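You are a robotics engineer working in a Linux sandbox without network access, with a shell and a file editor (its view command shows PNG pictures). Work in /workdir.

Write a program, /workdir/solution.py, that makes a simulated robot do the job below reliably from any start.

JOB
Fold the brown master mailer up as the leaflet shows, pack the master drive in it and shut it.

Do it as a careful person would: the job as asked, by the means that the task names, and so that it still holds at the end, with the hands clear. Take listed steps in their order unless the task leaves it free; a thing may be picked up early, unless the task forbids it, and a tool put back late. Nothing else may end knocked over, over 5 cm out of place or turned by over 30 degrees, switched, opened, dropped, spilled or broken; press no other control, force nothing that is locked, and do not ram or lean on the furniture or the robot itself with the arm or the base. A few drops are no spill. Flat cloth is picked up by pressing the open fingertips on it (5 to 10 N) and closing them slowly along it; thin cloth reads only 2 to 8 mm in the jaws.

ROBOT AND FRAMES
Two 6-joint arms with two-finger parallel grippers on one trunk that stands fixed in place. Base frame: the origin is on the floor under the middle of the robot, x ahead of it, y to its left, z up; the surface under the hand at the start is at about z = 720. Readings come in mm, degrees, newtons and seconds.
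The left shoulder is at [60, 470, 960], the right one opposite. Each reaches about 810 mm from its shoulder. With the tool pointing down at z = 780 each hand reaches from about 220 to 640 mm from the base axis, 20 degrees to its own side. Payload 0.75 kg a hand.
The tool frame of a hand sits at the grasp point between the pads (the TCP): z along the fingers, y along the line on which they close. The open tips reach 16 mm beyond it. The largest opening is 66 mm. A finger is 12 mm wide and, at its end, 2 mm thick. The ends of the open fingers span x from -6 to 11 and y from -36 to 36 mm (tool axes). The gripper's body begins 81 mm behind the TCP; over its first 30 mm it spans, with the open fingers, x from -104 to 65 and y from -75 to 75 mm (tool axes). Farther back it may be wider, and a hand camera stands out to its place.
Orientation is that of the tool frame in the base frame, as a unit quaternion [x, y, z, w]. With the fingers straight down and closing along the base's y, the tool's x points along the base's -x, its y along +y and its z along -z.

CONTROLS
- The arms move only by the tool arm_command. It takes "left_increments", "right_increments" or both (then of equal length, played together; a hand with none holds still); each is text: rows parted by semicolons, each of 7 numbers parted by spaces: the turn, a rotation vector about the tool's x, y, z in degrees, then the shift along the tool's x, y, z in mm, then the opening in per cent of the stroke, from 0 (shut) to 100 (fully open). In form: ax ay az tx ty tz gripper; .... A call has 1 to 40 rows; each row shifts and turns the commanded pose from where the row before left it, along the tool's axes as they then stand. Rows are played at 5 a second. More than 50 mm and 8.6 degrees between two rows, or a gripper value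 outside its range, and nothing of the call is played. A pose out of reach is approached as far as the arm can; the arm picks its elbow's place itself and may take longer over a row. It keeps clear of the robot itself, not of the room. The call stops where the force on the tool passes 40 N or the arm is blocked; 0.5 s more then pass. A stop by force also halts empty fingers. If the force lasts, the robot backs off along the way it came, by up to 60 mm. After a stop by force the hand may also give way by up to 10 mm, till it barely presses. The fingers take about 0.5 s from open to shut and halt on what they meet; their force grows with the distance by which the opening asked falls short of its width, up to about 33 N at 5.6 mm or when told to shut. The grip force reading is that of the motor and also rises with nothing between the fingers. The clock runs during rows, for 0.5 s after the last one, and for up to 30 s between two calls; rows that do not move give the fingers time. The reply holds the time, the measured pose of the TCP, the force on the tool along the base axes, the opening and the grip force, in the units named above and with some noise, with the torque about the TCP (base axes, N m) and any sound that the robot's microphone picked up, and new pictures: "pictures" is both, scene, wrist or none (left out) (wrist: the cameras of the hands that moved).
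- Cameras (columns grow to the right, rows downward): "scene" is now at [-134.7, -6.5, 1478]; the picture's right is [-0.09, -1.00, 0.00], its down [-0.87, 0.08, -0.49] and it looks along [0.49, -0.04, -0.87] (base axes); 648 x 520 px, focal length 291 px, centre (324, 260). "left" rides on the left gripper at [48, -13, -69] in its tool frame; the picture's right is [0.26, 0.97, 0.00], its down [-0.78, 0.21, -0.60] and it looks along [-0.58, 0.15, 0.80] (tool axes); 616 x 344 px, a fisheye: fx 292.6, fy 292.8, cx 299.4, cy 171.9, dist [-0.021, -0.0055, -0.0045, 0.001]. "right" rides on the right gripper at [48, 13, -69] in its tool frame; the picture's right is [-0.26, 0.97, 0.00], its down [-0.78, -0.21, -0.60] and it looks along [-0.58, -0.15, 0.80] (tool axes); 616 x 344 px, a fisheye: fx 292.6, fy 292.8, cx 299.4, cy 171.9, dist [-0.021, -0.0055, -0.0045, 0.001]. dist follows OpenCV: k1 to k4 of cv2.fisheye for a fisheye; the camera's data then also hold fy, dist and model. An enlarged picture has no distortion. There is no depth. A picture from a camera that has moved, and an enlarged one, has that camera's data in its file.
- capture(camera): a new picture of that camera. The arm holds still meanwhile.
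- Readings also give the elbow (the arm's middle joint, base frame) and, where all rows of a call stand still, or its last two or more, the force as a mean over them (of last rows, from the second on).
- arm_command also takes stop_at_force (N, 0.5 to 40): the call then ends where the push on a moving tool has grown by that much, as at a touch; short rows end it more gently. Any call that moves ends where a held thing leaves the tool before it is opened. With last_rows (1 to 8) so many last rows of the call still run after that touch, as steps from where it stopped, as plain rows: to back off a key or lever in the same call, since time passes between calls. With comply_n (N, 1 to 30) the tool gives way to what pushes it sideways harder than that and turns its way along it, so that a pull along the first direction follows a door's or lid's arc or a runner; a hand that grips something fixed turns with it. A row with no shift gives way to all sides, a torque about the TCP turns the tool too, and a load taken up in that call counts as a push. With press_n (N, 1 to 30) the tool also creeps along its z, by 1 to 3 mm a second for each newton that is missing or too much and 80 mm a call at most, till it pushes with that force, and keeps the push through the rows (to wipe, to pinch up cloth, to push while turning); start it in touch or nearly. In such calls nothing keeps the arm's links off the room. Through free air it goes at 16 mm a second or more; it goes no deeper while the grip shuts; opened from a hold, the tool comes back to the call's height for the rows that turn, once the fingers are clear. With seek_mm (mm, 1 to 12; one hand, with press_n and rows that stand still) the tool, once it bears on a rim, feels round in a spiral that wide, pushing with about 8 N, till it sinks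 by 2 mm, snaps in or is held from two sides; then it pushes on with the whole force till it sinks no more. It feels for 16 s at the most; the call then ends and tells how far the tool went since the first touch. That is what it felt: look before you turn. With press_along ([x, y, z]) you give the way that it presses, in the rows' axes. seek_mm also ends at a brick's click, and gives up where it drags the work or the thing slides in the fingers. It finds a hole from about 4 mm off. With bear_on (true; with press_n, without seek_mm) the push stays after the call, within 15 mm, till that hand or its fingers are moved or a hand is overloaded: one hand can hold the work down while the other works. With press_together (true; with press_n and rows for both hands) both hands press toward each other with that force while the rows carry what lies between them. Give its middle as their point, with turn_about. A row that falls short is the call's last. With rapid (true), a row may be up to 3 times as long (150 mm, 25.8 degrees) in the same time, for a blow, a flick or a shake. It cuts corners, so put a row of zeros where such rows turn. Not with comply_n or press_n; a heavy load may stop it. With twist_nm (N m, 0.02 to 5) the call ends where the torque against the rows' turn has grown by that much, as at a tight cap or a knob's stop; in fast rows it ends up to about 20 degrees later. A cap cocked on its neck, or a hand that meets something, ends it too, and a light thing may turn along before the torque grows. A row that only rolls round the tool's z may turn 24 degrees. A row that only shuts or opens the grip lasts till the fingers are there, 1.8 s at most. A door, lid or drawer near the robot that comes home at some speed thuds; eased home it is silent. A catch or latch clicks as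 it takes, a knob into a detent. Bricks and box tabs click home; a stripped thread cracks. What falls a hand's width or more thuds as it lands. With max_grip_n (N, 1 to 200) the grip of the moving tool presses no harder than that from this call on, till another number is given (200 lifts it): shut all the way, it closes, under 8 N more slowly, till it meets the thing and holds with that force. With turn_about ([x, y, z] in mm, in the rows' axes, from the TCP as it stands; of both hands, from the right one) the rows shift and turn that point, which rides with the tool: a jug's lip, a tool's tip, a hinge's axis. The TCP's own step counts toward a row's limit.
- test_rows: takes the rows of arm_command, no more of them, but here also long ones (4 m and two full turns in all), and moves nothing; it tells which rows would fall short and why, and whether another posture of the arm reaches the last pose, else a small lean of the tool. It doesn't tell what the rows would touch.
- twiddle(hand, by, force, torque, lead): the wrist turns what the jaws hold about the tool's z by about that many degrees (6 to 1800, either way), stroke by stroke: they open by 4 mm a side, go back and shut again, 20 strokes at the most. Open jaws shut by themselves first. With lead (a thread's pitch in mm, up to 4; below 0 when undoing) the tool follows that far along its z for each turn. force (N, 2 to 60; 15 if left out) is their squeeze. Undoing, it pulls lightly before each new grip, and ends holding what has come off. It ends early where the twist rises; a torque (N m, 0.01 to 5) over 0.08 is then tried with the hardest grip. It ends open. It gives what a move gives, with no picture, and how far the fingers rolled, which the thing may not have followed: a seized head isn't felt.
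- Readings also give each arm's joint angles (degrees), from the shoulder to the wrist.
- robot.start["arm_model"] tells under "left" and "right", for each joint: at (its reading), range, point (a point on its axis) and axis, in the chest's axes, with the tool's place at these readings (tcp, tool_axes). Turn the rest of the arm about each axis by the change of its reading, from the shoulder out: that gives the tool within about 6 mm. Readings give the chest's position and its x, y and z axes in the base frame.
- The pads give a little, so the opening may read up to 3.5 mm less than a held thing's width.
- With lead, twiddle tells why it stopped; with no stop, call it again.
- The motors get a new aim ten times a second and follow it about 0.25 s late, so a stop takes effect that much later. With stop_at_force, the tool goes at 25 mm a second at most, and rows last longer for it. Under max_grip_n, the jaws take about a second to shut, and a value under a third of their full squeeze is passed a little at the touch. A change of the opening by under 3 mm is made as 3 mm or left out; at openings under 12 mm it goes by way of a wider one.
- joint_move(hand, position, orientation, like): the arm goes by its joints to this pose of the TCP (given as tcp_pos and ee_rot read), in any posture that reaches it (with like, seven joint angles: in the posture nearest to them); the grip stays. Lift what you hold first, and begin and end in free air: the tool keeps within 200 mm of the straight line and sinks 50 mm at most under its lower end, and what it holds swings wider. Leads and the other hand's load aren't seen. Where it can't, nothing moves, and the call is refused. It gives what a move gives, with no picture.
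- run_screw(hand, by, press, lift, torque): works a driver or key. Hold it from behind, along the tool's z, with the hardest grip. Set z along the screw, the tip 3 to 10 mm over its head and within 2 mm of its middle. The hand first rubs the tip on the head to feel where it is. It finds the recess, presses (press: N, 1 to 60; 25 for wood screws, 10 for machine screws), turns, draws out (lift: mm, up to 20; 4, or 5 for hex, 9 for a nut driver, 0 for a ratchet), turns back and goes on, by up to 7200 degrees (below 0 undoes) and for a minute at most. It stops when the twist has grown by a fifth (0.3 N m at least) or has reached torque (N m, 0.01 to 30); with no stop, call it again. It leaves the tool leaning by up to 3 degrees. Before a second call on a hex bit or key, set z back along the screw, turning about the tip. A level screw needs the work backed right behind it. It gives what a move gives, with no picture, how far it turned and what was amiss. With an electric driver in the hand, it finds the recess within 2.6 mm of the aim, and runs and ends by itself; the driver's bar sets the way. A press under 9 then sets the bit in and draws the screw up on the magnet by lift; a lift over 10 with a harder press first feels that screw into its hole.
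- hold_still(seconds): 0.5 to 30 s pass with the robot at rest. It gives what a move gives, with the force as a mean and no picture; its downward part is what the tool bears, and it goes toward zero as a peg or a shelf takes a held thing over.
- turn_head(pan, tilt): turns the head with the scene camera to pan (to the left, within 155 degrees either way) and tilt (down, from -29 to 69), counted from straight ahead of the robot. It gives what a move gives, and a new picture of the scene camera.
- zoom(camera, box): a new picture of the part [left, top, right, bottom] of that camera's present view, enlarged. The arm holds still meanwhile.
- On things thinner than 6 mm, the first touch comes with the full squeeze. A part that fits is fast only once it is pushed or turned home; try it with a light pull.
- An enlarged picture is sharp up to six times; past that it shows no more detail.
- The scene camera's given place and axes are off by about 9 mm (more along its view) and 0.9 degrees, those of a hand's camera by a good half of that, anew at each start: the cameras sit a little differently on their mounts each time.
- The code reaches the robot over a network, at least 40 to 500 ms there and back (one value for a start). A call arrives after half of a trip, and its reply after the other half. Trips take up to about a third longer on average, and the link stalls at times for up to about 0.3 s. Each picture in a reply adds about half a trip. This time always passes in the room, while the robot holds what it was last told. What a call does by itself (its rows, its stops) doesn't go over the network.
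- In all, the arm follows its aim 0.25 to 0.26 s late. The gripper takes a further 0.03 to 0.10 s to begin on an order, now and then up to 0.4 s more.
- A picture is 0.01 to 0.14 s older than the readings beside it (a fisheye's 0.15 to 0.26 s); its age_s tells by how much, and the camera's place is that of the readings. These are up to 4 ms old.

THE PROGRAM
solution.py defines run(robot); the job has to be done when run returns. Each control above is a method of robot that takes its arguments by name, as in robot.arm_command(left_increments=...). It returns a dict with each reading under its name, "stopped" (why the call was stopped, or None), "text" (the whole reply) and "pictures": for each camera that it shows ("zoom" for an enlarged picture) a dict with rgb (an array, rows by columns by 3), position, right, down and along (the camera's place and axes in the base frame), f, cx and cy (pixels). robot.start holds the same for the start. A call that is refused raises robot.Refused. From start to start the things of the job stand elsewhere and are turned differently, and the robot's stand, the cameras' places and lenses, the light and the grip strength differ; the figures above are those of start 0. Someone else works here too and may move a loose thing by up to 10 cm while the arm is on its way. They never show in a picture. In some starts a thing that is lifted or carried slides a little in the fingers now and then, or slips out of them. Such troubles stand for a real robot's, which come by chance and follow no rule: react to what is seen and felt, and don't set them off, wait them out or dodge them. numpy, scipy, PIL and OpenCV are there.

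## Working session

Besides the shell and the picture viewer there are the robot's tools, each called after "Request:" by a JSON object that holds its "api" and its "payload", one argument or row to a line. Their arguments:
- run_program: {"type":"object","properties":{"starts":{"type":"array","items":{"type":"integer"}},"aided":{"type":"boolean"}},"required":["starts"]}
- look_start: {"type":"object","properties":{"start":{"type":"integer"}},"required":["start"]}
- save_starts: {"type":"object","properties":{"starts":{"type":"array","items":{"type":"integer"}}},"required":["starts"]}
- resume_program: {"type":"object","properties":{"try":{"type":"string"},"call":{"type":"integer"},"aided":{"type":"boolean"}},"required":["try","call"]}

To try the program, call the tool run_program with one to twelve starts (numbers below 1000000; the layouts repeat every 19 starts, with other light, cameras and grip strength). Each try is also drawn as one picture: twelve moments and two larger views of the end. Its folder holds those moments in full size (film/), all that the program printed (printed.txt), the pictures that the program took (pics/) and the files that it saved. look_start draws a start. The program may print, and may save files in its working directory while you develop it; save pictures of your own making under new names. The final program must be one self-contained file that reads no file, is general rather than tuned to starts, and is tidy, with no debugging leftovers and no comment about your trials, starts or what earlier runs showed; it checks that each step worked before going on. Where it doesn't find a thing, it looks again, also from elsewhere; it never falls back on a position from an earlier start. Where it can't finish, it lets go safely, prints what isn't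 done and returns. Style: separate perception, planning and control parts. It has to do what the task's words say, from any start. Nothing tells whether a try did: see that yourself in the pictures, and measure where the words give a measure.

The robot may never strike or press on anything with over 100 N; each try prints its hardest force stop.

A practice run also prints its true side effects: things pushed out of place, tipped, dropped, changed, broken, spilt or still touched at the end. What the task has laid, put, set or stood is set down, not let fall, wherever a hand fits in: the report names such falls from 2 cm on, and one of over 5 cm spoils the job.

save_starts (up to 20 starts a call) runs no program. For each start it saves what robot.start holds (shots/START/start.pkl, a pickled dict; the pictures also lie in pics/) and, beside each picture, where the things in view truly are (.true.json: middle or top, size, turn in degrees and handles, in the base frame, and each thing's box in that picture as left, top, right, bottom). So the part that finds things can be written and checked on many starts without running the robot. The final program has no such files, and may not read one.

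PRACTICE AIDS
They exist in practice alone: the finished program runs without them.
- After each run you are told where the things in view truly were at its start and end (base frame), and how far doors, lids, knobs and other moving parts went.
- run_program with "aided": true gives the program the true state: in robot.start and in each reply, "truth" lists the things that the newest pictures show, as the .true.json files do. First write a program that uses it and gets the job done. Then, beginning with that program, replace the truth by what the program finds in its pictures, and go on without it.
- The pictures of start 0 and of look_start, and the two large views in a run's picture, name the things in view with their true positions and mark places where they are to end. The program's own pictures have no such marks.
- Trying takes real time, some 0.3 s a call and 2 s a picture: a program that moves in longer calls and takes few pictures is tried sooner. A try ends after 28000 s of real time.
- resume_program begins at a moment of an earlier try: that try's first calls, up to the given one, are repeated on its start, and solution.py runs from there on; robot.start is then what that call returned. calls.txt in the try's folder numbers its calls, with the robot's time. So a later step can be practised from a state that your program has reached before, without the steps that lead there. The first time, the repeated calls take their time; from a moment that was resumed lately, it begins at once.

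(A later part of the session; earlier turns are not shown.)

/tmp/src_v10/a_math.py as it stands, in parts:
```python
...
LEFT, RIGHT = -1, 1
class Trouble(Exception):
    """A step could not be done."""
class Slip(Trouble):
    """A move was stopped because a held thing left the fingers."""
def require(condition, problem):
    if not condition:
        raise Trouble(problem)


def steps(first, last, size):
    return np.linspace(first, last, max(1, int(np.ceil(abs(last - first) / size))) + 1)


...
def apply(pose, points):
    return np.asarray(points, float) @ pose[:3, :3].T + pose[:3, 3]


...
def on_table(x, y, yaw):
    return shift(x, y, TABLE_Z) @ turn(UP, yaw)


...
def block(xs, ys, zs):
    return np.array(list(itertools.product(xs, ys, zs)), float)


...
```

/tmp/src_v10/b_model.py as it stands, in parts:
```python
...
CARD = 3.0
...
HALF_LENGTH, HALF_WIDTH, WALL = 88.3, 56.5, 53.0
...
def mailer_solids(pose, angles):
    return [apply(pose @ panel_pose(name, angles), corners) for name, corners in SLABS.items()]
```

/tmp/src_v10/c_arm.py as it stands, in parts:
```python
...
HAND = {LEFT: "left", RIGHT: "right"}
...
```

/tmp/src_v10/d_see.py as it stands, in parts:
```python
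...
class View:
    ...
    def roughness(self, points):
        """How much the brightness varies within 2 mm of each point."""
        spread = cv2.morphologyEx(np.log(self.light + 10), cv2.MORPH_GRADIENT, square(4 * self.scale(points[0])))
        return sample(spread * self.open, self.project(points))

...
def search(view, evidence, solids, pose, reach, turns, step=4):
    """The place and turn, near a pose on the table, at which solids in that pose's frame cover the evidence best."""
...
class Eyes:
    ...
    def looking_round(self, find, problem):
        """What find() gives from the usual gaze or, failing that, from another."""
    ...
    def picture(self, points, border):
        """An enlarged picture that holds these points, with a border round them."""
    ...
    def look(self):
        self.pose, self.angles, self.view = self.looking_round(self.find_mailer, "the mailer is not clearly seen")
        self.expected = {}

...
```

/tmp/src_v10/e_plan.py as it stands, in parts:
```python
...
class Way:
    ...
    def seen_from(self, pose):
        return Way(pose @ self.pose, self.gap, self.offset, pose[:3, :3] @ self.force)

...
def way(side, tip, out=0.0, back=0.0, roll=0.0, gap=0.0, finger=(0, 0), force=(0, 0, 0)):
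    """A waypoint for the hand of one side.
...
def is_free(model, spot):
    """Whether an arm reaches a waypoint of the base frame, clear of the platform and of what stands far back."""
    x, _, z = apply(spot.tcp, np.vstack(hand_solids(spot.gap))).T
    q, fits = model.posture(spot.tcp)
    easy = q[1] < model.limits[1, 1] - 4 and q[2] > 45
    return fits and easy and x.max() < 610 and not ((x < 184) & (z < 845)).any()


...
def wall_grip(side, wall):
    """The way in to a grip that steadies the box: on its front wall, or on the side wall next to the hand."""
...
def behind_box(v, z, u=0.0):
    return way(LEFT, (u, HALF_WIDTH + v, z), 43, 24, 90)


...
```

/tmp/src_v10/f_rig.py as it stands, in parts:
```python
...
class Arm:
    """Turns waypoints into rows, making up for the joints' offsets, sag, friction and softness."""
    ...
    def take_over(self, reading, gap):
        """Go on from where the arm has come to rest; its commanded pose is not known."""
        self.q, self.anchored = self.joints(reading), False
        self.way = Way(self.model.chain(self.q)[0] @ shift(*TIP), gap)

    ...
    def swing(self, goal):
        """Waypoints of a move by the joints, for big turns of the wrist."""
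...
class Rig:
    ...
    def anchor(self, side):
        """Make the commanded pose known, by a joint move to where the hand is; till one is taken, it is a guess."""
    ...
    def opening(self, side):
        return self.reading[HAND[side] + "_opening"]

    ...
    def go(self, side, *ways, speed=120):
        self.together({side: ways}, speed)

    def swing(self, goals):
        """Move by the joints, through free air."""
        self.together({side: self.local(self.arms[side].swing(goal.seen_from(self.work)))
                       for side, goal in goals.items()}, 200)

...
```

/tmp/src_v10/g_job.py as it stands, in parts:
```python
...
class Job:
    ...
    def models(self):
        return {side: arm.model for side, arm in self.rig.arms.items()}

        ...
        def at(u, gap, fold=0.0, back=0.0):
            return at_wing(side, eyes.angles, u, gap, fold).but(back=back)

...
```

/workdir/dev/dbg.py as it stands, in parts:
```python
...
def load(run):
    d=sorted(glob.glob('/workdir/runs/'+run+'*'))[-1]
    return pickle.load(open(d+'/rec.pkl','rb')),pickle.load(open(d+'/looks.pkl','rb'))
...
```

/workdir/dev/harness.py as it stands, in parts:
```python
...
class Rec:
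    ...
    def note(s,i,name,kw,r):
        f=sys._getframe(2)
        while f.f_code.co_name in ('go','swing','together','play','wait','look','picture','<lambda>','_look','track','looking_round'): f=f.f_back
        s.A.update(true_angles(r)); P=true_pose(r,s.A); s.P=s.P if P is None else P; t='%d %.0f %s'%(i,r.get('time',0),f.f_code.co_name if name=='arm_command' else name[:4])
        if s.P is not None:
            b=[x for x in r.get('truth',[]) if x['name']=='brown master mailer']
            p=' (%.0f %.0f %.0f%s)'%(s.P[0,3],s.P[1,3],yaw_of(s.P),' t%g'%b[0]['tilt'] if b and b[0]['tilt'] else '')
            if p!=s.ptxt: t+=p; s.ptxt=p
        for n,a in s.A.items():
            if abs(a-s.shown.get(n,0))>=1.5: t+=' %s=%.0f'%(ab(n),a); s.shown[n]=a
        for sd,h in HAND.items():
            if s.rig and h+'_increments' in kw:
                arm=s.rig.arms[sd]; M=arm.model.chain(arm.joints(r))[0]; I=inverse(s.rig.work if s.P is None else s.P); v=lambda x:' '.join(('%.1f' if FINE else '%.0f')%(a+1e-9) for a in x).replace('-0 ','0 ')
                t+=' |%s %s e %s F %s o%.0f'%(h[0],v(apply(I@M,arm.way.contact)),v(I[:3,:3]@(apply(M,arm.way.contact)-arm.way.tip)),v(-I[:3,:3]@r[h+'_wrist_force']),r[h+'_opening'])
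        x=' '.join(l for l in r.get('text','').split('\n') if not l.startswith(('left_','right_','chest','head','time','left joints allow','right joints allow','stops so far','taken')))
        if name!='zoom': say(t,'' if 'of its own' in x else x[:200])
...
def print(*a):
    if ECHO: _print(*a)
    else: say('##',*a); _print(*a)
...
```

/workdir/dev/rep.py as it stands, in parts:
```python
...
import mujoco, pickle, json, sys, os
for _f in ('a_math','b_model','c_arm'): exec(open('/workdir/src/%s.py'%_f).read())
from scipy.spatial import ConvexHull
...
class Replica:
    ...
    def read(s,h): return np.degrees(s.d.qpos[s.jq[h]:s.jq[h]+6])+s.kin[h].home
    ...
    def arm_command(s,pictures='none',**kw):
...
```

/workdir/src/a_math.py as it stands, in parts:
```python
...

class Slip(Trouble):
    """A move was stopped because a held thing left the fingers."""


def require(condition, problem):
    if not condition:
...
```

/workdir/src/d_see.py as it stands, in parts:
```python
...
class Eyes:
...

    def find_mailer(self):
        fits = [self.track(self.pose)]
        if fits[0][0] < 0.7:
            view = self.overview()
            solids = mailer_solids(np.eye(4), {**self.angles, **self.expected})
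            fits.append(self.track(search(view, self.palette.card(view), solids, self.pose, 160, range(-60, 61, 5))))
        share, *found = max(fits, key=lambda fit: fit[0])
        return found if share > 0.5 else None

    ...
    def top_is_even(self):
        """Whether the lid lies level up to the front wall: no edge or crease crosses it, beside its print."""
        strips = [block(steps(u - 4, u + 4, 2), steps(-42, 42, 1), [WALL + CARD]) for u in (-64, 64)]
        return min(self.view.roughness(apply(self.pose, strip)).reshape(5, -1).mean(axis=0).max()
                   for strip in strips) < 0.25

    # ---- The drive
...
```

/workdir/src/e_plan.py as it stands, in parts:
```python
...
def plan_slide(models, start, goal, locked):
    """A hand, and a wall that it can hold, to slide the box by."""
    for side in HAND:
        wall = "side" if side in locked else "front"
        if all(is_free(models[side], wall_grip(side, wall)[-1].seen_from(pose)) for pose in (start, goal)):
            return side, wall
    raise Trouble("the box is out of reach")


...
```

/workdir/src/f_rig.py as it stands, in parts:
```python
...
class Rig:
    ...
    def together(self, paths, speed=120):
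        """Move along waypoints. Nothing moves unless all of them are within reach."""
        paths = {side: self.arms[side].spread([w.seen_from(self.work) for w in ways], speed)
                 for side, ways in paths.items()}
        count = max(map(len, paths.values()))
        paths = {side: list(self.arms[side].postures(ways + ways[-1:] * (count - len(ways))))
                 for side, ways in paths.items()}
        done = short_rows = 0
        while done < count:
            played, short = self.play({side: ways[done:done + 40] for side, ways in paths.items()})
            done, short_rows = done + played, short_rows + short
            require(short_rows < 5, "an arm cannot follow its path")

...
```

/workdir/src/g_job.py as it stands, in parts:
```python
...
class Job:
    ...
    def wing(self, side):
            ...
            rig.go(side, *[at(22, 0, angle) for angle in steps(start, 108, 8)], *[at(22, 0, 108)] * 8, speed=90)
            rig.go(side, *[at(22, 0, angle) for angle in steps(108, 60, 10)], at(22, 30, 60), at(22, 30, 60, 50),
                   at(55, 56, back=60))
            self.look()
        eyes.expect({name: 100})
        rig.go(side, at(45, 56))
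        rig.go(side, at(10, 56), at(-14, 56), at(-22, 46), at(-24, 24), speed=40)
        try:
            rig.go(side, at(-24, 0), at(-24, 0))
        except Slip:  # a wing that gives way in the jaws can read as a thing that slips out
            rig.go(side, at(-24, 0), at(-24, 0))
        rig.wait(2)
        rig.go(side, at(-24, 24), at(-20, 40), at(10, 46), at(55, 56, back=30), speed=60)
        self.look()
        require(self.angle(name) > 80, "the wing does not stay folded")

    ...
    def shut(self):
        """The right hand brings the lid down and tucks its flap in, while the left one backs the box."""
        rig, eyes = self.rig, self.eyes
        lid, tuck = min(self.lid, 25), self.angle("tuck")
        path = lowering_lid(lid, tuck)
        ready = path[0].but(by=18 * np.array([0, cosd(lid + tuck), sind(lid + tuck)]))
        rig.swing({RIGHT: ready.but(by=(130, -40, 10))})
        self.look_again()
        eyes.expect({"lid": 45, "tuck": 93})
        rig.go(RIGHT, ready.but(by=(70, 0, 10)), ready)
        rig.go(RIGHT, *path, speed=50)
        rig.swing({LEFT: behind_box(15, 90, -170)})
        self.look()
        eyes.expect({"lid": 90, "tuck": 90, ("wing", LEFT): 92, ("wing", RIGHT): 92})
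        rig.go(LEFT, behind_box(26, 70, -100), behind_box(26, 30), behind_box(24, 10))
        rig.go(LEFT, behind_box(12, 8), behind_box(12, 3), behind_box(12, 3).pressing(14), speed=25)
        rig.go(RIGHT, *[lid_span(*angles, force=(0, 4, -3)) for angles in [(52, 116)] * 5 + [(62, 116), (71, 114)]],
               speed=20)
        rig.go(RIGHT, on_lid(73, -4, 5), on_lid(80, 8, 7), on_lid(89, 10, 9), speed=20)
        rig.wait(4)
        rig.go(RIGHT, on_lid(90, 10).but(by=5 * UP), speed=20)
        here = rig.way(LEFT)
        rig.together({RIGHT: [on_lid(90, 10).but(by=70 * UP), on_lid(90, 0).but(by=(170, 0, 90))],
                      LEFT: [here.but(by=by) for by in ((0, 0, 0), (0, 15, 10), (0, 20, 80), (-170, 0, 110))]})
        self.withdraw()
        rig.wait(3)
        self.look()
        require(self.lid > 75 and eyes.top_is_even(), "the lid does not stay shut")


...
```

View /tmp/ends.png

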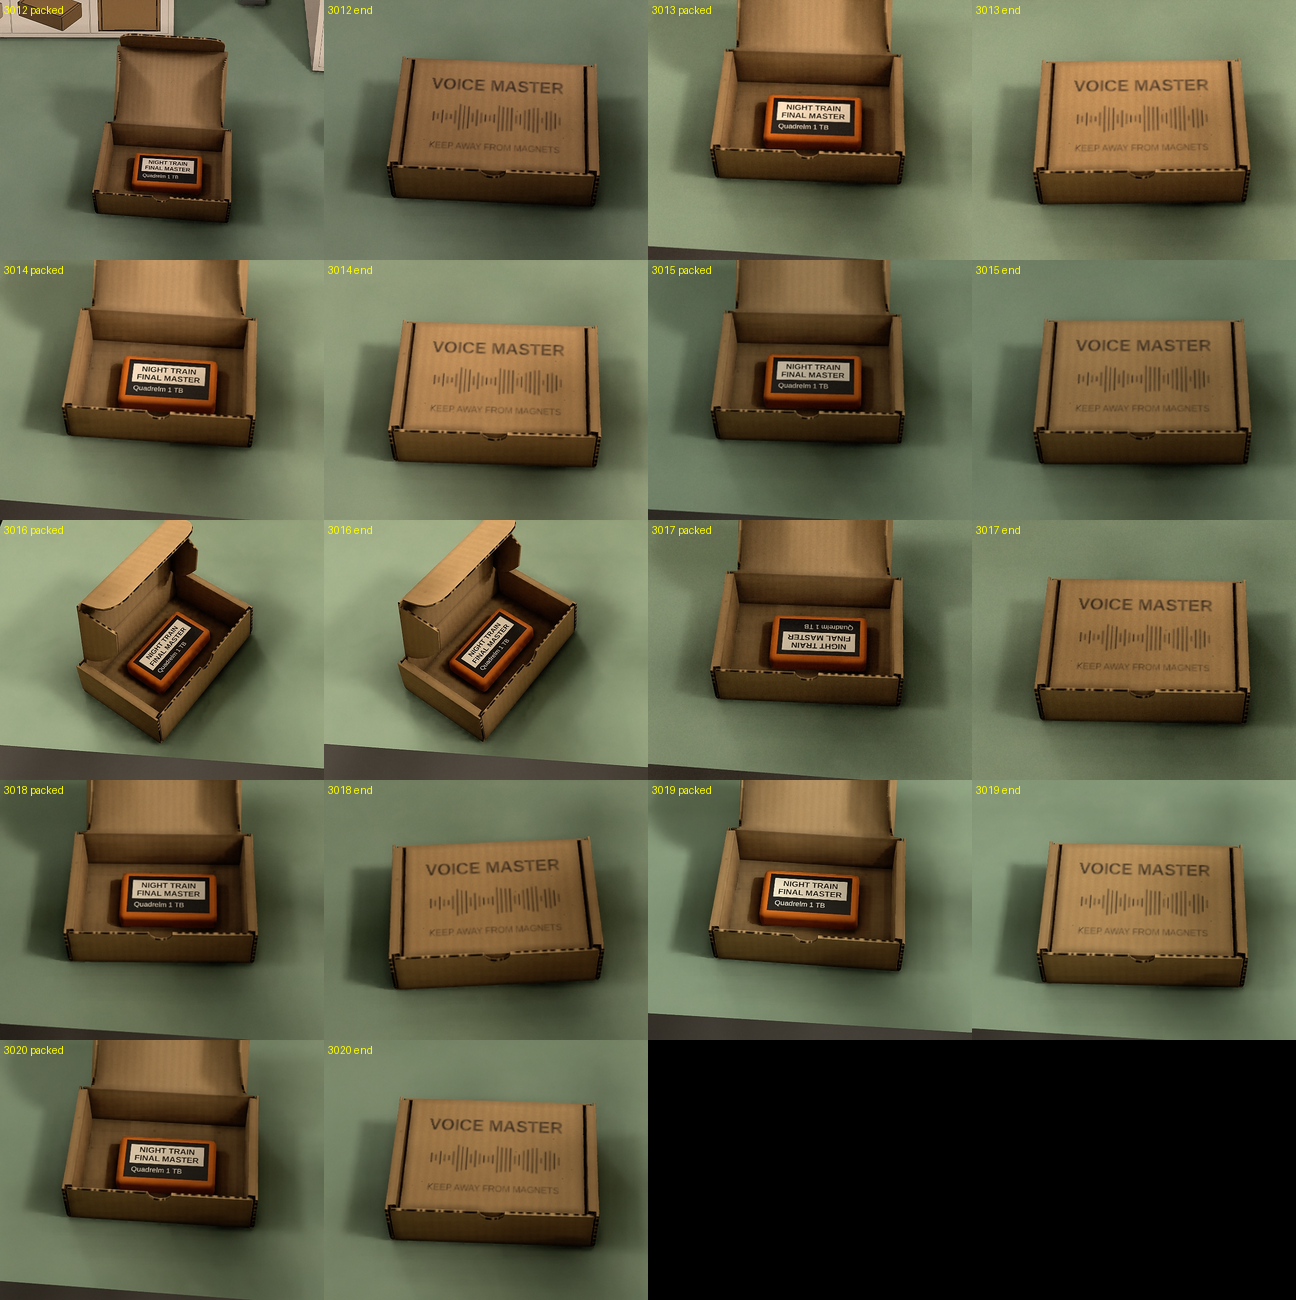

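View /workdir/runs/058_start3016/film.png

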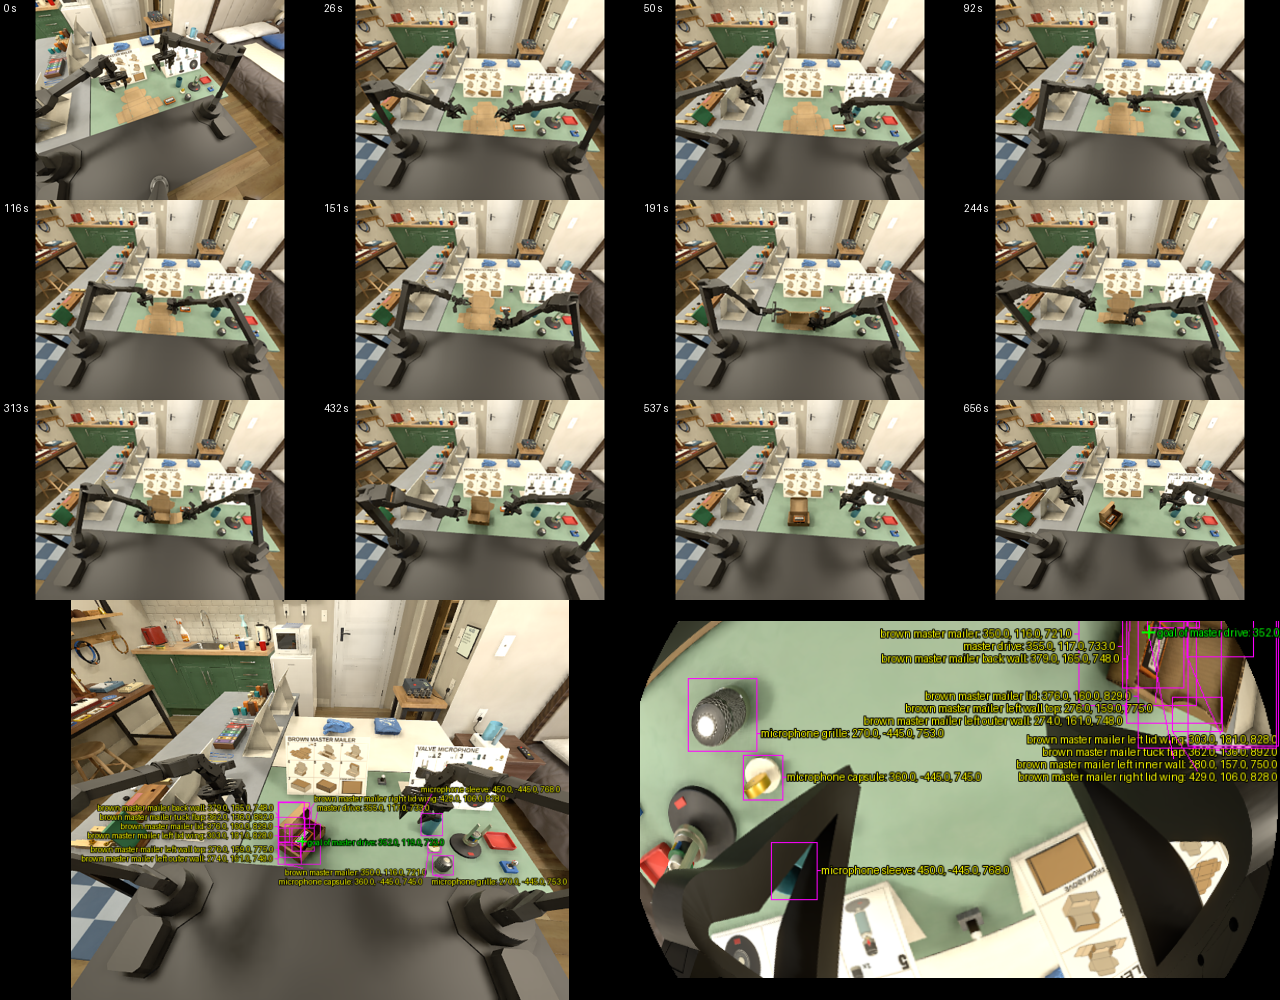

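```bash
cd /workdir; cat /tmp/mont.py; python3 /tmp/mont.py runs/058_start3016 270 274 289 293 300 315; sed -n 80,140p dev/harness.py; ls runs/058_start3016/film
```

```text
import sys,cv2,numpy as np,glob
d=sys.argv[1]; ns=sys.argv[2:]
ims=[]
for n in ns:
    f=glob.glob(f"{d}/pics/{int(n):03d}_*.png")[0]
    im=cv2.resize(cv2.imread(f),(486,390)); cv2.putText(im,n,(5,25),0,0.8,(0,255,255),2); ims.append(im)
while len(ims)%4: ims.append(np.zeros_like(ims[0]))
cv2.imwrite('/tmp/m.png',np.vstack([np.hstack(ims[i:i+4]) for i in range(0,len(ims),4)]))
        return out
    def measure_by_edge(s,name): _Eyes.measure_by_edge(s,name); say('   edge',ab(name),s.angles[name],s.robot.A.get(name))
    def top_is_even(s):
        r=_Eyes.top_is_even(s); say('   even',r,[round(float(s.view.roughness(apply(s.pose,block(steps(u-4,u+4,2),steps(-42,42,1),[WALL+CARD]))).reshape(5,-1).mean(0).max()),2) for u in (-64,64)]); return r
    def drive_near(s,guess,height=0.):
        p=_Eyes.drive_near(s,guess,height); d=true_drive(s.robot._log[-1][2])
        say('   drive',None if p is None else '%.1f %.1f %.0f'%(p[0,3],p[1,3],wrap(yaw_of(p),180)),d and (d['centre'],wrap(d['yaw'],180),d['tilt'])); return p
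_Cal=Calibration
class Calibration(_Cal):
    def fit(s,reach):
        t=time.process_time(); n=_Cal.fit(s,reach); tips=np.vstack(hand_solids(0)[:2])
        say('   cal',n,s.x,np.array([apply(s.tool(s.x,sd,q),tips)[:,2].min()-z for sd,q,z in s.touches]),'%.1fs'%(time.process_time()-t)); return n
class TruthEyes:
    def __init__(s,robot,screens): s.R=robot; s.pose=None; s.angles={n:0. for n in PANELS if n!='base'}
    def look(s): s.R.capture(camera='scene'); s.angles.update(s.R.A); s.pose=s.R.P
    def expect(s,a): pass
    def measure_by_edge(s,n): pass
    def top_is_even(s): return True
    def crowding(s,p): return 0
    def find_drive(s): d=true_drive(s.R.capture(camera='scene')); return on_table(*d['centre'][:2],d['yaw'])
    def drive_near(s,guess,height=0): return s.find_drive()
    drive_is_inside=_Eyes.drive_is_inside
_Job=Job
class Job(_Job):
    def __init__(s,robot): _Job.__init__(s,robot); robot.rig=s.rig; globals()['J']=s
    def steps(s): return _Job.steps(s)[FIRST:LAST]
FIRST=0; LAST=None
_run=run
def run(robot):
    R=Rec(robot)
    try: _run(R)
    except Exception:
        import traceback; say(traceback.format_exc()); raise
    finally:
        if not ECHO: pickle.dump(R._log,open('rec.pkl','wb')); pickle.dump(LOOKS,open('looks.pkl','wb'))
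00_0s.png
01_26s.png
02_50s.png
03_92s.png
04_116s.png
05_151s.png
06_191s.png
07_244s.png
08_313s.png
09_432s.png
10_537s.png
11_656s.png
```

View /tmp/m.png

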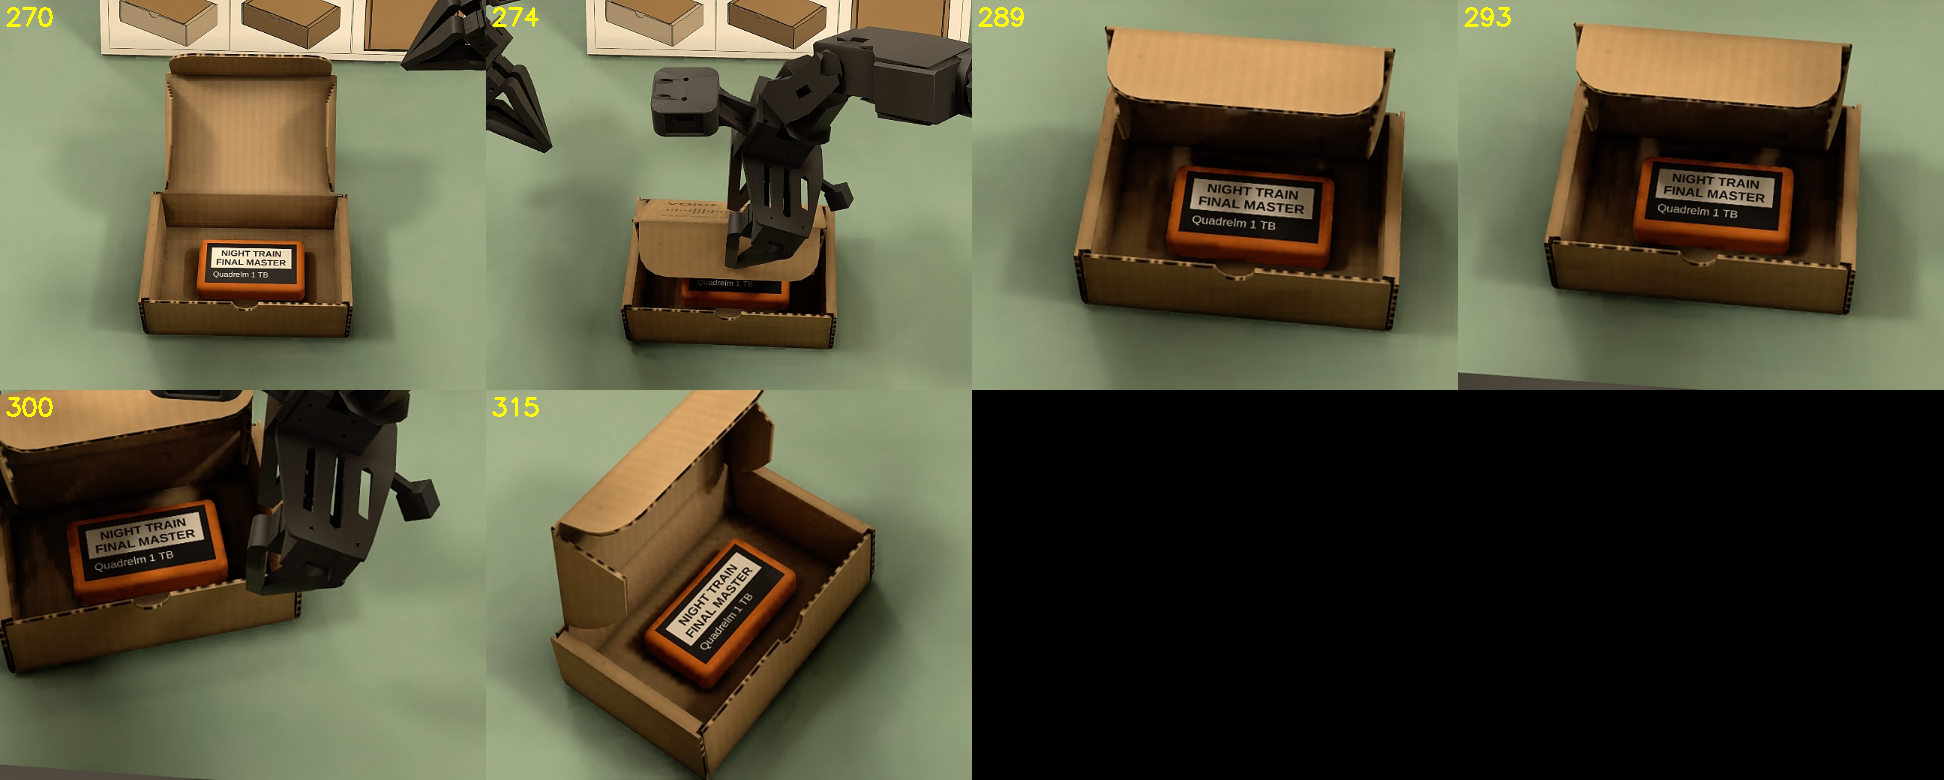

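```bash
cd /workdir; python3 - <<'E'
def sub(p,old,new):
    s=open(p).read(); assert s.count(old)==1,(p,old,s.count(old)); open(p,'w').write(s.replace(old,new))
A,D,E,F,G=['src/%s.py'%n for n in ('a_math','d_see','e_plan','f_rig','g_job')]
sub(A,'''class Slip(Trouble):
    """A move was stopped because a held thing left the fingers."""


''','')
s=open(F).read(); i=s.index('        done = short_rows = 0')
s=s[:i]+'''        done = 0
        for _ in range(count // 40 + 5):
            done += self.play({side: ways[done:done + 40] for side, ways in paths.items()})
            if done == count:
                return
        raise Trouble("an arm cannot follow its path")

    def play(self, paths):
        """One call. Gives the number of rows that are done with."""
        for side in paths:
            if not self.arms[side].anchored:
                self.anchor(side)
        rows = {HAND[side] + "_increments": "; ".join(self.arms[side].rows(ways)) for side, ways in paths.items()}
        self.reading = self.robot.arm_command(pictures="none", **rows)
        self.clicked |= "click" in self.reading["text"]
        short, stop = re.search(r"out of reach.*?row (\\d+)", self.reading["text"]), self.reading["stopped"]
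        for side in HAND if stop else paths if short else ():
            arm = self.arms[side]
            arm.take_over(self.reading, self.opening(side) if arm.way.gap else 0.0)
        if stop:
            # Card that gives way between jaws which are not yet shut can read as a thing that slips out of them.
            slip = re.search(r"row (\\d+).*left the tool", stop)
            require(slip and all(any(spot.gap for spot, _ in ways) for ways in paths.values()),
                    f"a move was stopped ({stop})")
            return int(slip.group(1)) - 1
        return int(short.group(1)) if short else max(map(len, paths.values()))
'''
open(F,'w').write(s)
sub(G,'''        try:
            rig.go(side, at(-24, 0), at(-24, 0))
        except Slip:  # a wing that gives way in the jaws can read as a thing that slips out
            rig.go(side, at(-24, 0), at(-24, 0))
''','''        rig.go(side, at(-24, 0), at(-24, 0))
''')
sub(G,'''        rig.swing({LEFT: behind_box(15, 90, -170)})
        self.look()
''','''        rig.swing({LEFT: behind_box(15, 90, -170)})
        rig.work = eyes.locate()
''')
sub(D,'''    def find_mailer(self):''','''    def locate(self):
        """Find the pose alone, while a hand holds panels at angles from which they would spring back."""
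        self.pose = self.looking_round(self.find_mailer, "the mailer is not clearly seen")[0]
        return self.pose

    def find_mailer(self):''')
sub(D,'''        strips = [block(steps(u - 4, u + 4, 2), steps(-42, 42, 1), [WALL + CARD]) for u in (-64, 64)]
        return min(self.view.roughness(apply(self.pose, strip)).reshape(5, -1).mean(axis=0).max()
                   for strip in strips) < 0.25
''','''        view = self.picture(np.vstack(mailer_solids(self.pose, self.angles)), 45)
        strips = [apply(self.pose, block(steps(u - 4, u + 4, 2), steps(-42, 42, 1), [WALL + CARD])) for u in (-64, 64)]
        return min(view.roughness(strip).reshape(5, -1).mean(axis=0).max() for strip in strips) < 0.25
''')
sub(E,'''        if all(is_free(models[side], wall_grip(side, wall)[-1].seen_from(pose)) for pose in (start, goal)):
''','''        if all(is_free(models[side], spot.seen_from(pose)) for spot in wall_grip(side, wall) for pose in (start, goal)):
''')
E
cat > /tmp/ps.py <<'E'
import sys; sys.path.insert(0,'/tmp')
from fw import *
import pickle
for n in (0,5,14):
    st=pickle.load(open('shots/%d/start.pkl'%n,'rb')); M={s:Arm(s,st).nominal for s in HAND}
    print(n,st['chest position'])
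    for wall in ('side','front'):
      for yaw in (-150,-130,-110,-90,-70,-50,-30):
        row=[]
        for x,y in ((360,44),(360,119),(376,48),(384,70),(384,138),(310,44),(310,119),(420,44),(360,-30)):
            p=on_table(x,y,yaw)
            row.append(' '.join(''.join(str(int(is_free(M[s],w.seen_from(p)))) for w in wall_grip(s,wall)) for s in HAND))
        print(wall,yaw,' | '.join(row))
    break
E
python3 /tmp/ps.py; grep -n -B6 -A3 joint_move runs/058_start3012/calls.txt | sed -n 20,60p;  grep -n -B8 -A3 joint_move runs/058_start3019/calls.txt | sed -n 10,60p
```

```text
0 [0.1, 0.1, 960.2]
side -150 111 000 | 111 000 | 111 000 | 111 000 | 111 000 | 111 000 | 111 000 | 111 000 | 111 110
side -130 111 110 | 110 000 | 111 111 | 111 100 | 111 000 | 111 000 | 110 000 | 111 101 | 111 110
side -110 111 111 | 111 111 | 111 111 | 111 111 | 111 100 | 111 100 | 111 100 | 111 111 | 111 111
side -90 111 111 | 111 111 | 111 111 | 111 111 | 111 111 | 101 101 | 101 101 | 111 111 | 111 111
side -70 111 111 | 111 111 | 111 111 | 111 111 | 111 111 | 100 111 | 100 111 | 111 111 | 111 111
side -50 110 111 | 110 111 | 111 111 | 111 111 | 111 111 | 000 111 | 000 111 | 111 111 | 110 111
side -30 110 111 | 110 111 | 111 111 | 111 111 | 111 111 | 000 111 | 000 111 | 111 111 | 000 111
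front -150 111 110 | 111 100 | 111 110 | 111 110 | 111 000 | 111 110 | 111 100 | 011 111 | 111 110
front -130 111 110 | 111 110 | 111 111 | 111 111 | 111 111 | 111 010 | 111 010 | 111 111 | 111 110
front -110 111 111 | 111 000 | 111 111 | 111 111 | 111 000 | 111 000 | 111 000 | 111 111 | 111 111
front -90 111 111 | 111 111 | 111 111 | 111 111 | 111 111 | 110 110 | 110 110 | 111 111 | 111 111
front -70 111 111 | 111 111 | 111 111 | 111 111 | 111 111 | 110 111 | 110 111 | 111 111 | 111 111
front -50 110 111 | 110 111 | 111 111 | 111 111 | 111 000 | 010 111 | 010 111 | 111 111 | 110 111
front -30 110 111 | 110 000 | 110 111 | 110 000 | 110 000 | 110 111 | 110 000 | 111 000 | 110 111
108-108 230.2 s arm_command
109-109 232.9 s arm_command
45-45 76.2 s arm_command
46-46 76.4 s zoom
47-47 77.9 s arm_command
48-48 80.0 s arm_command
49-49 83.2 s arm_command
50:50 84.1 s joint_move
51-51 85.4 s arm_command
52-52 87.1 s arm_command
53-53 88.8 s arm_command
54-54 90.5 s arm_command
55:55 91.4 s joint_move
56-56 92.7 s arm_command
57-57 94.4 s arm_command
58-58 96.5 s arm_command
```

```bash
cd /workdir; cp /tmp/src_v10/e_plan.py src/e_plan.py; grep -n joint_move runs/058_start3012/calls.txt; sed -n 60,76p runs/058_start3012/calls.txt; sed -n 20,50p runs/058_start3019/calls.txt; grep -n "together\|'play'\|locate" dev/harness.py | cut -c1-160; sed -i "s/'look','picture'/'look','locate','picture'/" dev/harness.py; dev/mk.sh ""
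```

```text
1:1 0.9 s joint_move
2:2 1.8 s joint_move
101:101 216.2 s joint_move
106:106 227.1 s joint_move
60 106.0 s arm_command
61 106.2 s zoom
62 110.9 s arm_command
63 111.1 s zoom
64 112.6 s arm_command
65 114.7 s arm_command
66 116.7 s arm_command
67 118.8 s zoom
68 120.8 s arm_command
69 120.9 s zoom
70 122.6 s arm_command
71 125.3 s arm_command
72 125.5 s zoom
73 127.5 s arm_command
74 129.2 s arm_command
75 135.6 s arm_command
76 140.7 s arm_command
20 34.9 s zoom
21 36.6 s arm_command
22 36.8 s zoom
23 41.5 s arm_command
24 45.6 s zoom
25 46.0 s zoom
26 46.4 s zoom
27 46.8 s zoom
28 47.1 s zoom
29 47.6 s zoom
30 47.9 s zoom
31 48.3 s zoom
32 48.6 s zoom
33 52.2 s arm_command
34 53.5 s arm_command
35 53.7 s zoom
36 55.5 s arm_command
37 57.2 s arm_command
38 59.8 s arm_command
39 61.9 s arm_command
40 65.0 s arm_command
41 70.9 s arm_command
42 71.1 s zoom
43 71.5 s zoom
44 71.8 s zoom
45 76.2 s arm_command
46 76.4 s zoom
47 77.9 s arm_command
48 80.0 s arm_command
49 83.2 s arm_command
50 84.1 s joint_move
38:        while f.f_code.co_name in ('go','swing','together','play','wait','look','picture','<lambda>','_look','track','looking_round'): f=f.f_back
```

Request:
{"api": "run_program", "payload": {
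  "starts": [3012,3016,3019],
  "aided": true
}}

```text
start 3012: the program ran to its end; ended at 630 s after 249 calls; force stops 0; side effects: none; picture: runs/059_start3012/film.png
truly, at the start (base frame, mm): brown master mailer middle [304.0, 232.0, 721.0], turned -86.0 degrees; master drive middle [319.0, -111.0, 730.0], turned -27.0 degrees; brown master mailer inside top [308.0, 232.0, 723.0], turned -86.0 degrees; brown master mailer right inner wall middle [317.0, 58.0, 721.0], turned to 0.0 degrees (shut 90.0, open 0.0); brown master mailer right wall top middle [315.0, 87.0, 721.0], turned to 0.0 degrees (shut 90.0, open 0.0); brown master mailer right outer wall middle [313.0, 117.0, 721.0], turned to -0.0 degrees (shut 90.0, open 0.0); brown master mailer right front ear middle [231.0, 117.0, 721.0], turned to -0.0 degrees (shut 90.0, open 0.0); brown master mailer right back ear middle [394.0, 128.0, 721.0], turned to 0.0 degrees (shut 90.0, open 0.0); brown master mailer front wall middle [222.0, 226.0, 721.0], turned to 0.0 degrees (shut 90.0, open 0.0); brown master mailer left back ear middle [378.0, 347.0, 721.0], turned to 0.0 degrees (shut 90.0, open 0.0); brown master mailer left inner wall middle [292.0, 406.0, 721.0], turned to 0.0 degrees (shut 90.0, open 0.0); brown master mailer left wall top middle [294.0, 376.0, 721.0], turned to 0.0 degrees (shut 90.0, open 0.0); brown master mailer left outer wall middle [296.0, 347.0, 721.0], turned to -0.0 degrees (shut 90.0, open 0.0); brown master mailer right lid wing middle [476.0, 148.0, 721.0], turned to 0.0 degrees (shut 90.0, open 0.0); brown master mailer back wall middle [387.0, 238.0, 721.0], turned to -0.0 degrees (shut 90.0, open 0.0); brown master mailer left lid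 wing middle [463.0, 339.0, 721.0], turned to 0.0 degrees (shut 90.0, open 0.0)
truly, at the end (base frame, mm): brown master mailer middle [356.0, 55.0, 721.0], turned -86.0 degrees; master drive middle [357.0, 49.0, 733.0], turned -86.0 degrees; brown master mailer inside top [360.0, 55.0, 723.0], turned -86.0 degrees; microphone grille middle [270.0, -245.0, 753.0], turned -90.0 degrees; microphone capsule middle [360.0, -245.0, 745.0], turned -90.0 degrees; microphone sleeve middle [450.0, -245.0, 768.0], turned -90.0 degrees; valve microphone chassis middle [380.0, -385.0, 796.0], turned -90.0 degrees; brown master mailer left wall top middle [351.0, 140.0, 775.0], turned to 83.8 degrees (shut 90.0, open 0.0); brown master mailer left outer wall middle [350.0, 143.0, 748.0], turned to 89.5 degrees (shut 90.0, open 0.0); brown master mailer left front ear middle [319.0, 138.0, 747.0], turned to 89.5 degrees (shut 90.0, open 0.0); brown master mailer left inner wall middle [351.0, 136.0, 749.0], turned to 95.4 degrees (shut 90.0, open 0.0); brown master mailer left lid wing middle [351.0, 129.0, 753.0], turned to 98.9 degrees (shut 90.0, open 0.0); brown master mailer left back ear middle [382.0, 142.0, 746.0], turned to 89.5 degrees (shut 90.0, open 0.0); brown master mailer right wall top middle [362.0, -30.0, 775.0], turned to 85.3 degrees (shut 90.0, open 0.0); brown master mailer right front ear middle [330.0, -32.0, 747.0], turned to 89.5 degrees (shut 90.0, open 0.0); brown master mailer right outer wall middle [362.0, -33.0, 748.0], turned to 89.5 degrees (shut 90.0, open 0.0)
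truly, parts that move: brown master mailer right inner wall turns from 90 (shut) to 0 (open) degrees: 0 at the start, -4.6 to 94.3 on the way, 93.9 at the end; brown master mailer right wall top turns from 90 (shut) to 0 (open) degrees: 0 at the start, -6.2 to 98.7 on the way, 85.3 at the end; brown master mailer right outer wall turns from 90 (shut) to 0 (open) degrees: -0 at the start, -0.1 to 90.6 on the way, 89.5 at the end; brown master mailer right front ear turns from 90 (shut) to 0 (open) degrees: -0 at the start, -23.6 to 172 on the way, 89.5 at the end; brown master mailer right back ear turns from 90 (shut) to 0 (open) degrees: 0 at the start, -18.9 to 161.5 on the way, 89.5 at the end; brown master mailer front wall turns from 90 (shut) to 0 (open) degrees: 0 at the start, -0.1 to 146.6 on the way, 89.1 at the end; brown master mailer left back ear turns from 90 (shut) to 0 (open) degrees: 0 at the start, -40.4 to 165.3 on the way, 89.5 at the end; brown master mailer left inner wall turns from 90 (shut) to 0 (open) degrees: 0 at the start, 0 to 95.8 on the way, 95.4 at the end
The mailer is folded, packed and shut.

start 3016: the program ran to its end; ended at 587 s after 242 calls; force stops 0; side effects: none; picture: runs/059_start3016/film.png
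truly, at the start (base frame, mm): brown master mailer middle [320.0, -19.0, 721.0], turned -83.0 degrees; master drive middle [305.0, -287.0, 730.0], turned -85.0 degrees; brown master mailer inside top [324.0, -19.0, 723.0], turned -83.0 degrees; brown master mailer left outer wall middle [307.0, 95.0, 721.0], turned to -0.0 degrees (shut 90.0, open 0.0); brown master mailer left back ear middle [388.0, 99.0, 721.0], turned to 0.0 degrees (shut 90.0, open 0.0); brown master mailer left wall top middle [303.0, 125.0, 721.0], turned to 0.0 degrees (shut 90.0, open 0.0); brown master mailer back wall middle [403.0, -10.0, 721.0], turned to -0.0 degrees (shut 90.0, open 0.0); brown master mailer left inner wall middle [300.0, 154.0, 721.0], turned to 0.0 degrees (shut 90.0, open 0.0); brown master mailer left front ear middle [226.0, 80.0, 721.0], turned to -0.0 degrees (shut 90.0, open 0.0); brown master mailer left lid wing middle [473.0, 96.0, 721.0], turned to 0.0 degrees (shut 90.0, open 0.0); brown master mailer front wall middle [238.0, -29.0, 721.0], turned to 0.0 degrees (shut 90.0, open 0.0); brown master mailer lid middle [483.0, 0.0, 721.0], turned to -0.0 degrees (shut 90.0, open 0.0); brown master mailer right inner wall middle [340.0, -192.0, 721.0], turned to 0.0 degrees (shut 90.0, open 0.0); microphone sleeve middle [450.0, -445.0, 768.0], turned -90.0 degrees; brown master mailer right wall top middle [337.0, -163.0, 721.0], turned to 0.0 degrees (shut 90.0, open 0.0); brown master mailer right outer wall middle [333.0, -133.0, 721.0], turned to -0.0 degrees (shut 90.0, open 0.0)
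truly, at the end (base frame, mm): brown master mailer middle [352.0, 57.0, 721.0], turned -88.0 degrees; master drive middle [353.0, 48.0, 733.0], turned -88.0 degrees; brown master mailer inside top [356.0, 57.0, 723.0], turned -88.0 degrees; brown master mailer left wall top middle [349.0, 142.0, 775.0], turned to 80.2 degrees (shut 90.0, open 0.0); microphone grille middle [270.0, -445.0, 753.0], turned -90.0 degrees; brown master mailer left outer wall middle [348.0, 145.0, 748.0], turned to 89.6 degrees (shut 90.0, open 0.0); brown master mailer left front ear middle [316.0, 141.0, 747.0], turned to 89.5 degrees (shut 90.0, open 0.0); brown master mailer left inner wall middle [349.0, 138.0, 750.0], turned to 99.0 degrees (shut 90.0, open 0.0); brown master mailer left lid wing middle [349.0, 130.0, 753.0], turned to 102.1 degrees (shut 90.0, open 0.0); microphone capsule middle [360.0, -445.0, 745.0], turned -90.0 degrees; brown master mailer left back ear middle [380.0, 143.0, 746.0], turned to 89.5 degrees (shut 90.0, open 0.0); microphone sleeve middle [450.0, -445.0, 768.0], turned -90.0 degrees; brown master mailer right wall top middle [356.0, -28.0, 775.0], turned to 83.0 degrees (shut 90.0, open 0.0); brown master mailer right front ear middle [324.0, -30.0, 747.0], turned to 89.5 degrees (shut 90.0, open 0.0); brown master mailer right outer wall middle [356.0, -32.0, 748.0], turned to 89.5 degrees (shut 90.0, open 0.0); brown master mailer right inner wall middle [356.0, -24.0, 749.0], turned to 96.1 degrees (shut 90.0, open 0.0)
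truly, parts that move: brown master mailer left outer wall turns from 90 (shut) to 0 (open) degrees: -0 at the start, -0.1 to 90.6 on the way, 89.6 at the end; brown master mailer left back ear turns from 90 (shut) to 0 (open) degrees: 0 at the start, -39.6 to 166 on the way, 89.5 at the end; brown master mailer left wall top turns from 90 (shut) to 0 (open) degrees: 0 at the start, 0 to 99.2 on the way, 80.2 at the end; brown master mailer back wall turns from 90 (shut) to 0 (open) degrees: -0 at the start, -0.1 to 92.4 on the way, 91.3 at the end; brown master mailer left inner wall turns from 90 (shut) to 0 (open) degrees: 0 at the start, 0 to 99.9 on the way, 99 at the end; brown master mailer left front ear turns from 90 (shut) to 0 (open) degrees: -0 at the start, -27.8 to 155.8 on the way, 89.5 at the end; brown master mailer left lid wing turns from 90 (shut) to 0 (open) degrees: 0 at the start, -32.5 to 172 on the way, 102.1 at the end; brown master mailer front wall turns from 90 (shut) to 0 (open) degrees: 0 at the start, -0.1 to 148.4 on the way, 89.1 at the end
The mailer is folded, packed and shut.

start 3019: the program ran to its end; ended at 711 s after 295 calls; force stops 0; side effects: none; picture: runs/059_start3019/film.png
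truly, at the start (base frame, mm): brown master mailer middle [249.0, 205.0, 721.0], turned -124.0 degrees; master drive middle [384.0, -76.0, 730.0], turned -141.0 degrees; brown master mailer inside top [252.0, 203.0, 723.0], turned -124.0 degrees; brown master mailer right lid wing middle [333.0, 33.0, 721.0], turned to 0.0 degrees (shut 90.0, open 0.0); brown master mailer right back ear middle [256.0, 69.0, 721.0], turned to 0.0 degrees (shut 90.0, open 0.0); brown master mailer right wall top middle [168.0, 85.0, 721.0], turned to 0.0 degrees (shut 90.0, open 0.0); brown master mailer right outer wall middle [185.0, 109.0, 721.0], turned to -0.0 degrees (shut 90.0, open 0.0); brown master mailer right inner wall middle [152.0, 60.0, 721.0], turned to 0.0 degrees (shut 90.0, open 0.0); brown master mailer lid middle [386.0, 114.0, 721.0], turned to -0.0 degrees (shut 90.0, open 0.0); brown master mailer back wall middle [318.0, 159.0, 721.0], turned to -0.0 degrees (shut 90.0, open 0.0); brown master mailer tuck flap middle [450.0, 71.0, 721.0], turned to -0.0 degrees (shut 90.0, open 0.0); brown master mailer left inner wall middle [345.0, 350.0, 721.0], turned to 0.0 degrees (shut 90.0, open 0.0); brown master mailer left wall top middle [329.0, 326.0, 721.0], turned to 0.0 degrees (shut 90.0, open 0.0); brown master mailer left front ear middle [242.0, 342.0, 721.0], turned to -0.0 degrees (shut 90.0, open 0.0); brown master mailer left outer wall middle [313.0, 301.0, 721.0], turned to -0.0 degrees (shut 90.0, open 0.0); brown master mailer left lid wing middle [440.0, 193.0, 721.0], turned to 0.0 degrees (shut 90.0, open 0.0)
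truly, at the end (base frame, mm): brown master mailer middle [526.0, -32.0, 721.0], turned -83.0 degrees; master drive middle [520.0, -33.0, 733.0], turned -84.0 degrees; brown master mailer inside top [530.0, -32.0, 723.0], turned -83.0 degrees; microphone grille middle [220.0, -295.0, 753.0], turned -90.0 degrees; microphone sleeve middle [400.0, -295.0, 768.0], turned -90.0 degrees; microphone capsule middle [310.0, -295.0, 745.0], turned -90.0 degrees; valve microphone chassis middle [330.0, -435.0, 796.0], turned -90.0 degrees; brown master mailer tuck flap middle [475.0, -38.0, 828.0], turned to 67.9 degrees (shut 90.0, open 0.0); brown master mailer right lid wing middle [534.0, -106.0, 793.0], turned to 98.5 degrees (shut 90.0, open 0.0); brown master mailer right wall top middle [536.0, -117.0, 775.0], turned to 81.0 degrees (shut 90.0, open 0.0); brown master mailer right outer wall middle [536.0, -120.0, 748.0], turned to 89.5 degrees (shut 90.0, open 0.0); brown master mailer right inner wall middle [535.0, -113.0, 750.0], turned to 98.1 degrees (shut 90.0, open 0.0); brown master mailer front wall middle [470.0, -39.0, 748.0], turned to 90.7 degrees (shut 90.0, open 0.0); brown master mailer lid middle [538.0, -31.0, 807.0], turned to 52.8 degrees (shut 90.0, open 0.0); brown master mailer right back ear middle [567.0, -113.0, 747.0], turned to 89.5 degrees (shut 90.0, open 0.0); valve holder middle [240.0, -565.0, 728.0], turned -90.0 degrees
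truly, parts that move: brown master mailer right lid wing turns from 90 (shut) to 0 (open) degrees: 0 at the start, 0 to 172 on the way, 98.5 at the end; brown master mailer right back ear turns from 90 (shut) to 0 (open) degrees: 0 at the start, -19.4 to 158.4 on the way, 89.5 at the end; brown master mailer right wall top turns from 90 (shut) to 0 (open) degrees: 0 at the start, -10.3 to 97.7 on the way, 81 at the end; brown master mailer right outer wall turns from 90 (shut) to 0 (open) degrees: -0 at the start, -0 to 90.5 on the way, 89.5 at the end; brown master mailer right inner wall turns from 90 (shut) to 0 (open) degrees: 0 at the start, -7.7 to 100 on the way, 98.1 at the end; brown master mailer lid turns from 90 (shut) to 0 (open) degrees: -0 at the start, -75.5 to 86.2 on the way, 52.8 at the end; brown master mailer back wall turns from 90 (shut) to 0 (open) degrees: -0 at the start, -0.1 to 151.6 on the way, 90.4 at the end; brown master mailer tuck flap turns from 90 (shut) to 0 (open) degrees: -0 at the start, -0.4 to 117.8 on the way, 67.9 at the end
shutting the lid: the lid does not stay shut
shutting the lid: the fingers missed the wall
shutting the lid: the fingers missed the wall
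shutting the lid: the fingers missed the wall
Not done: shutting the lid
```

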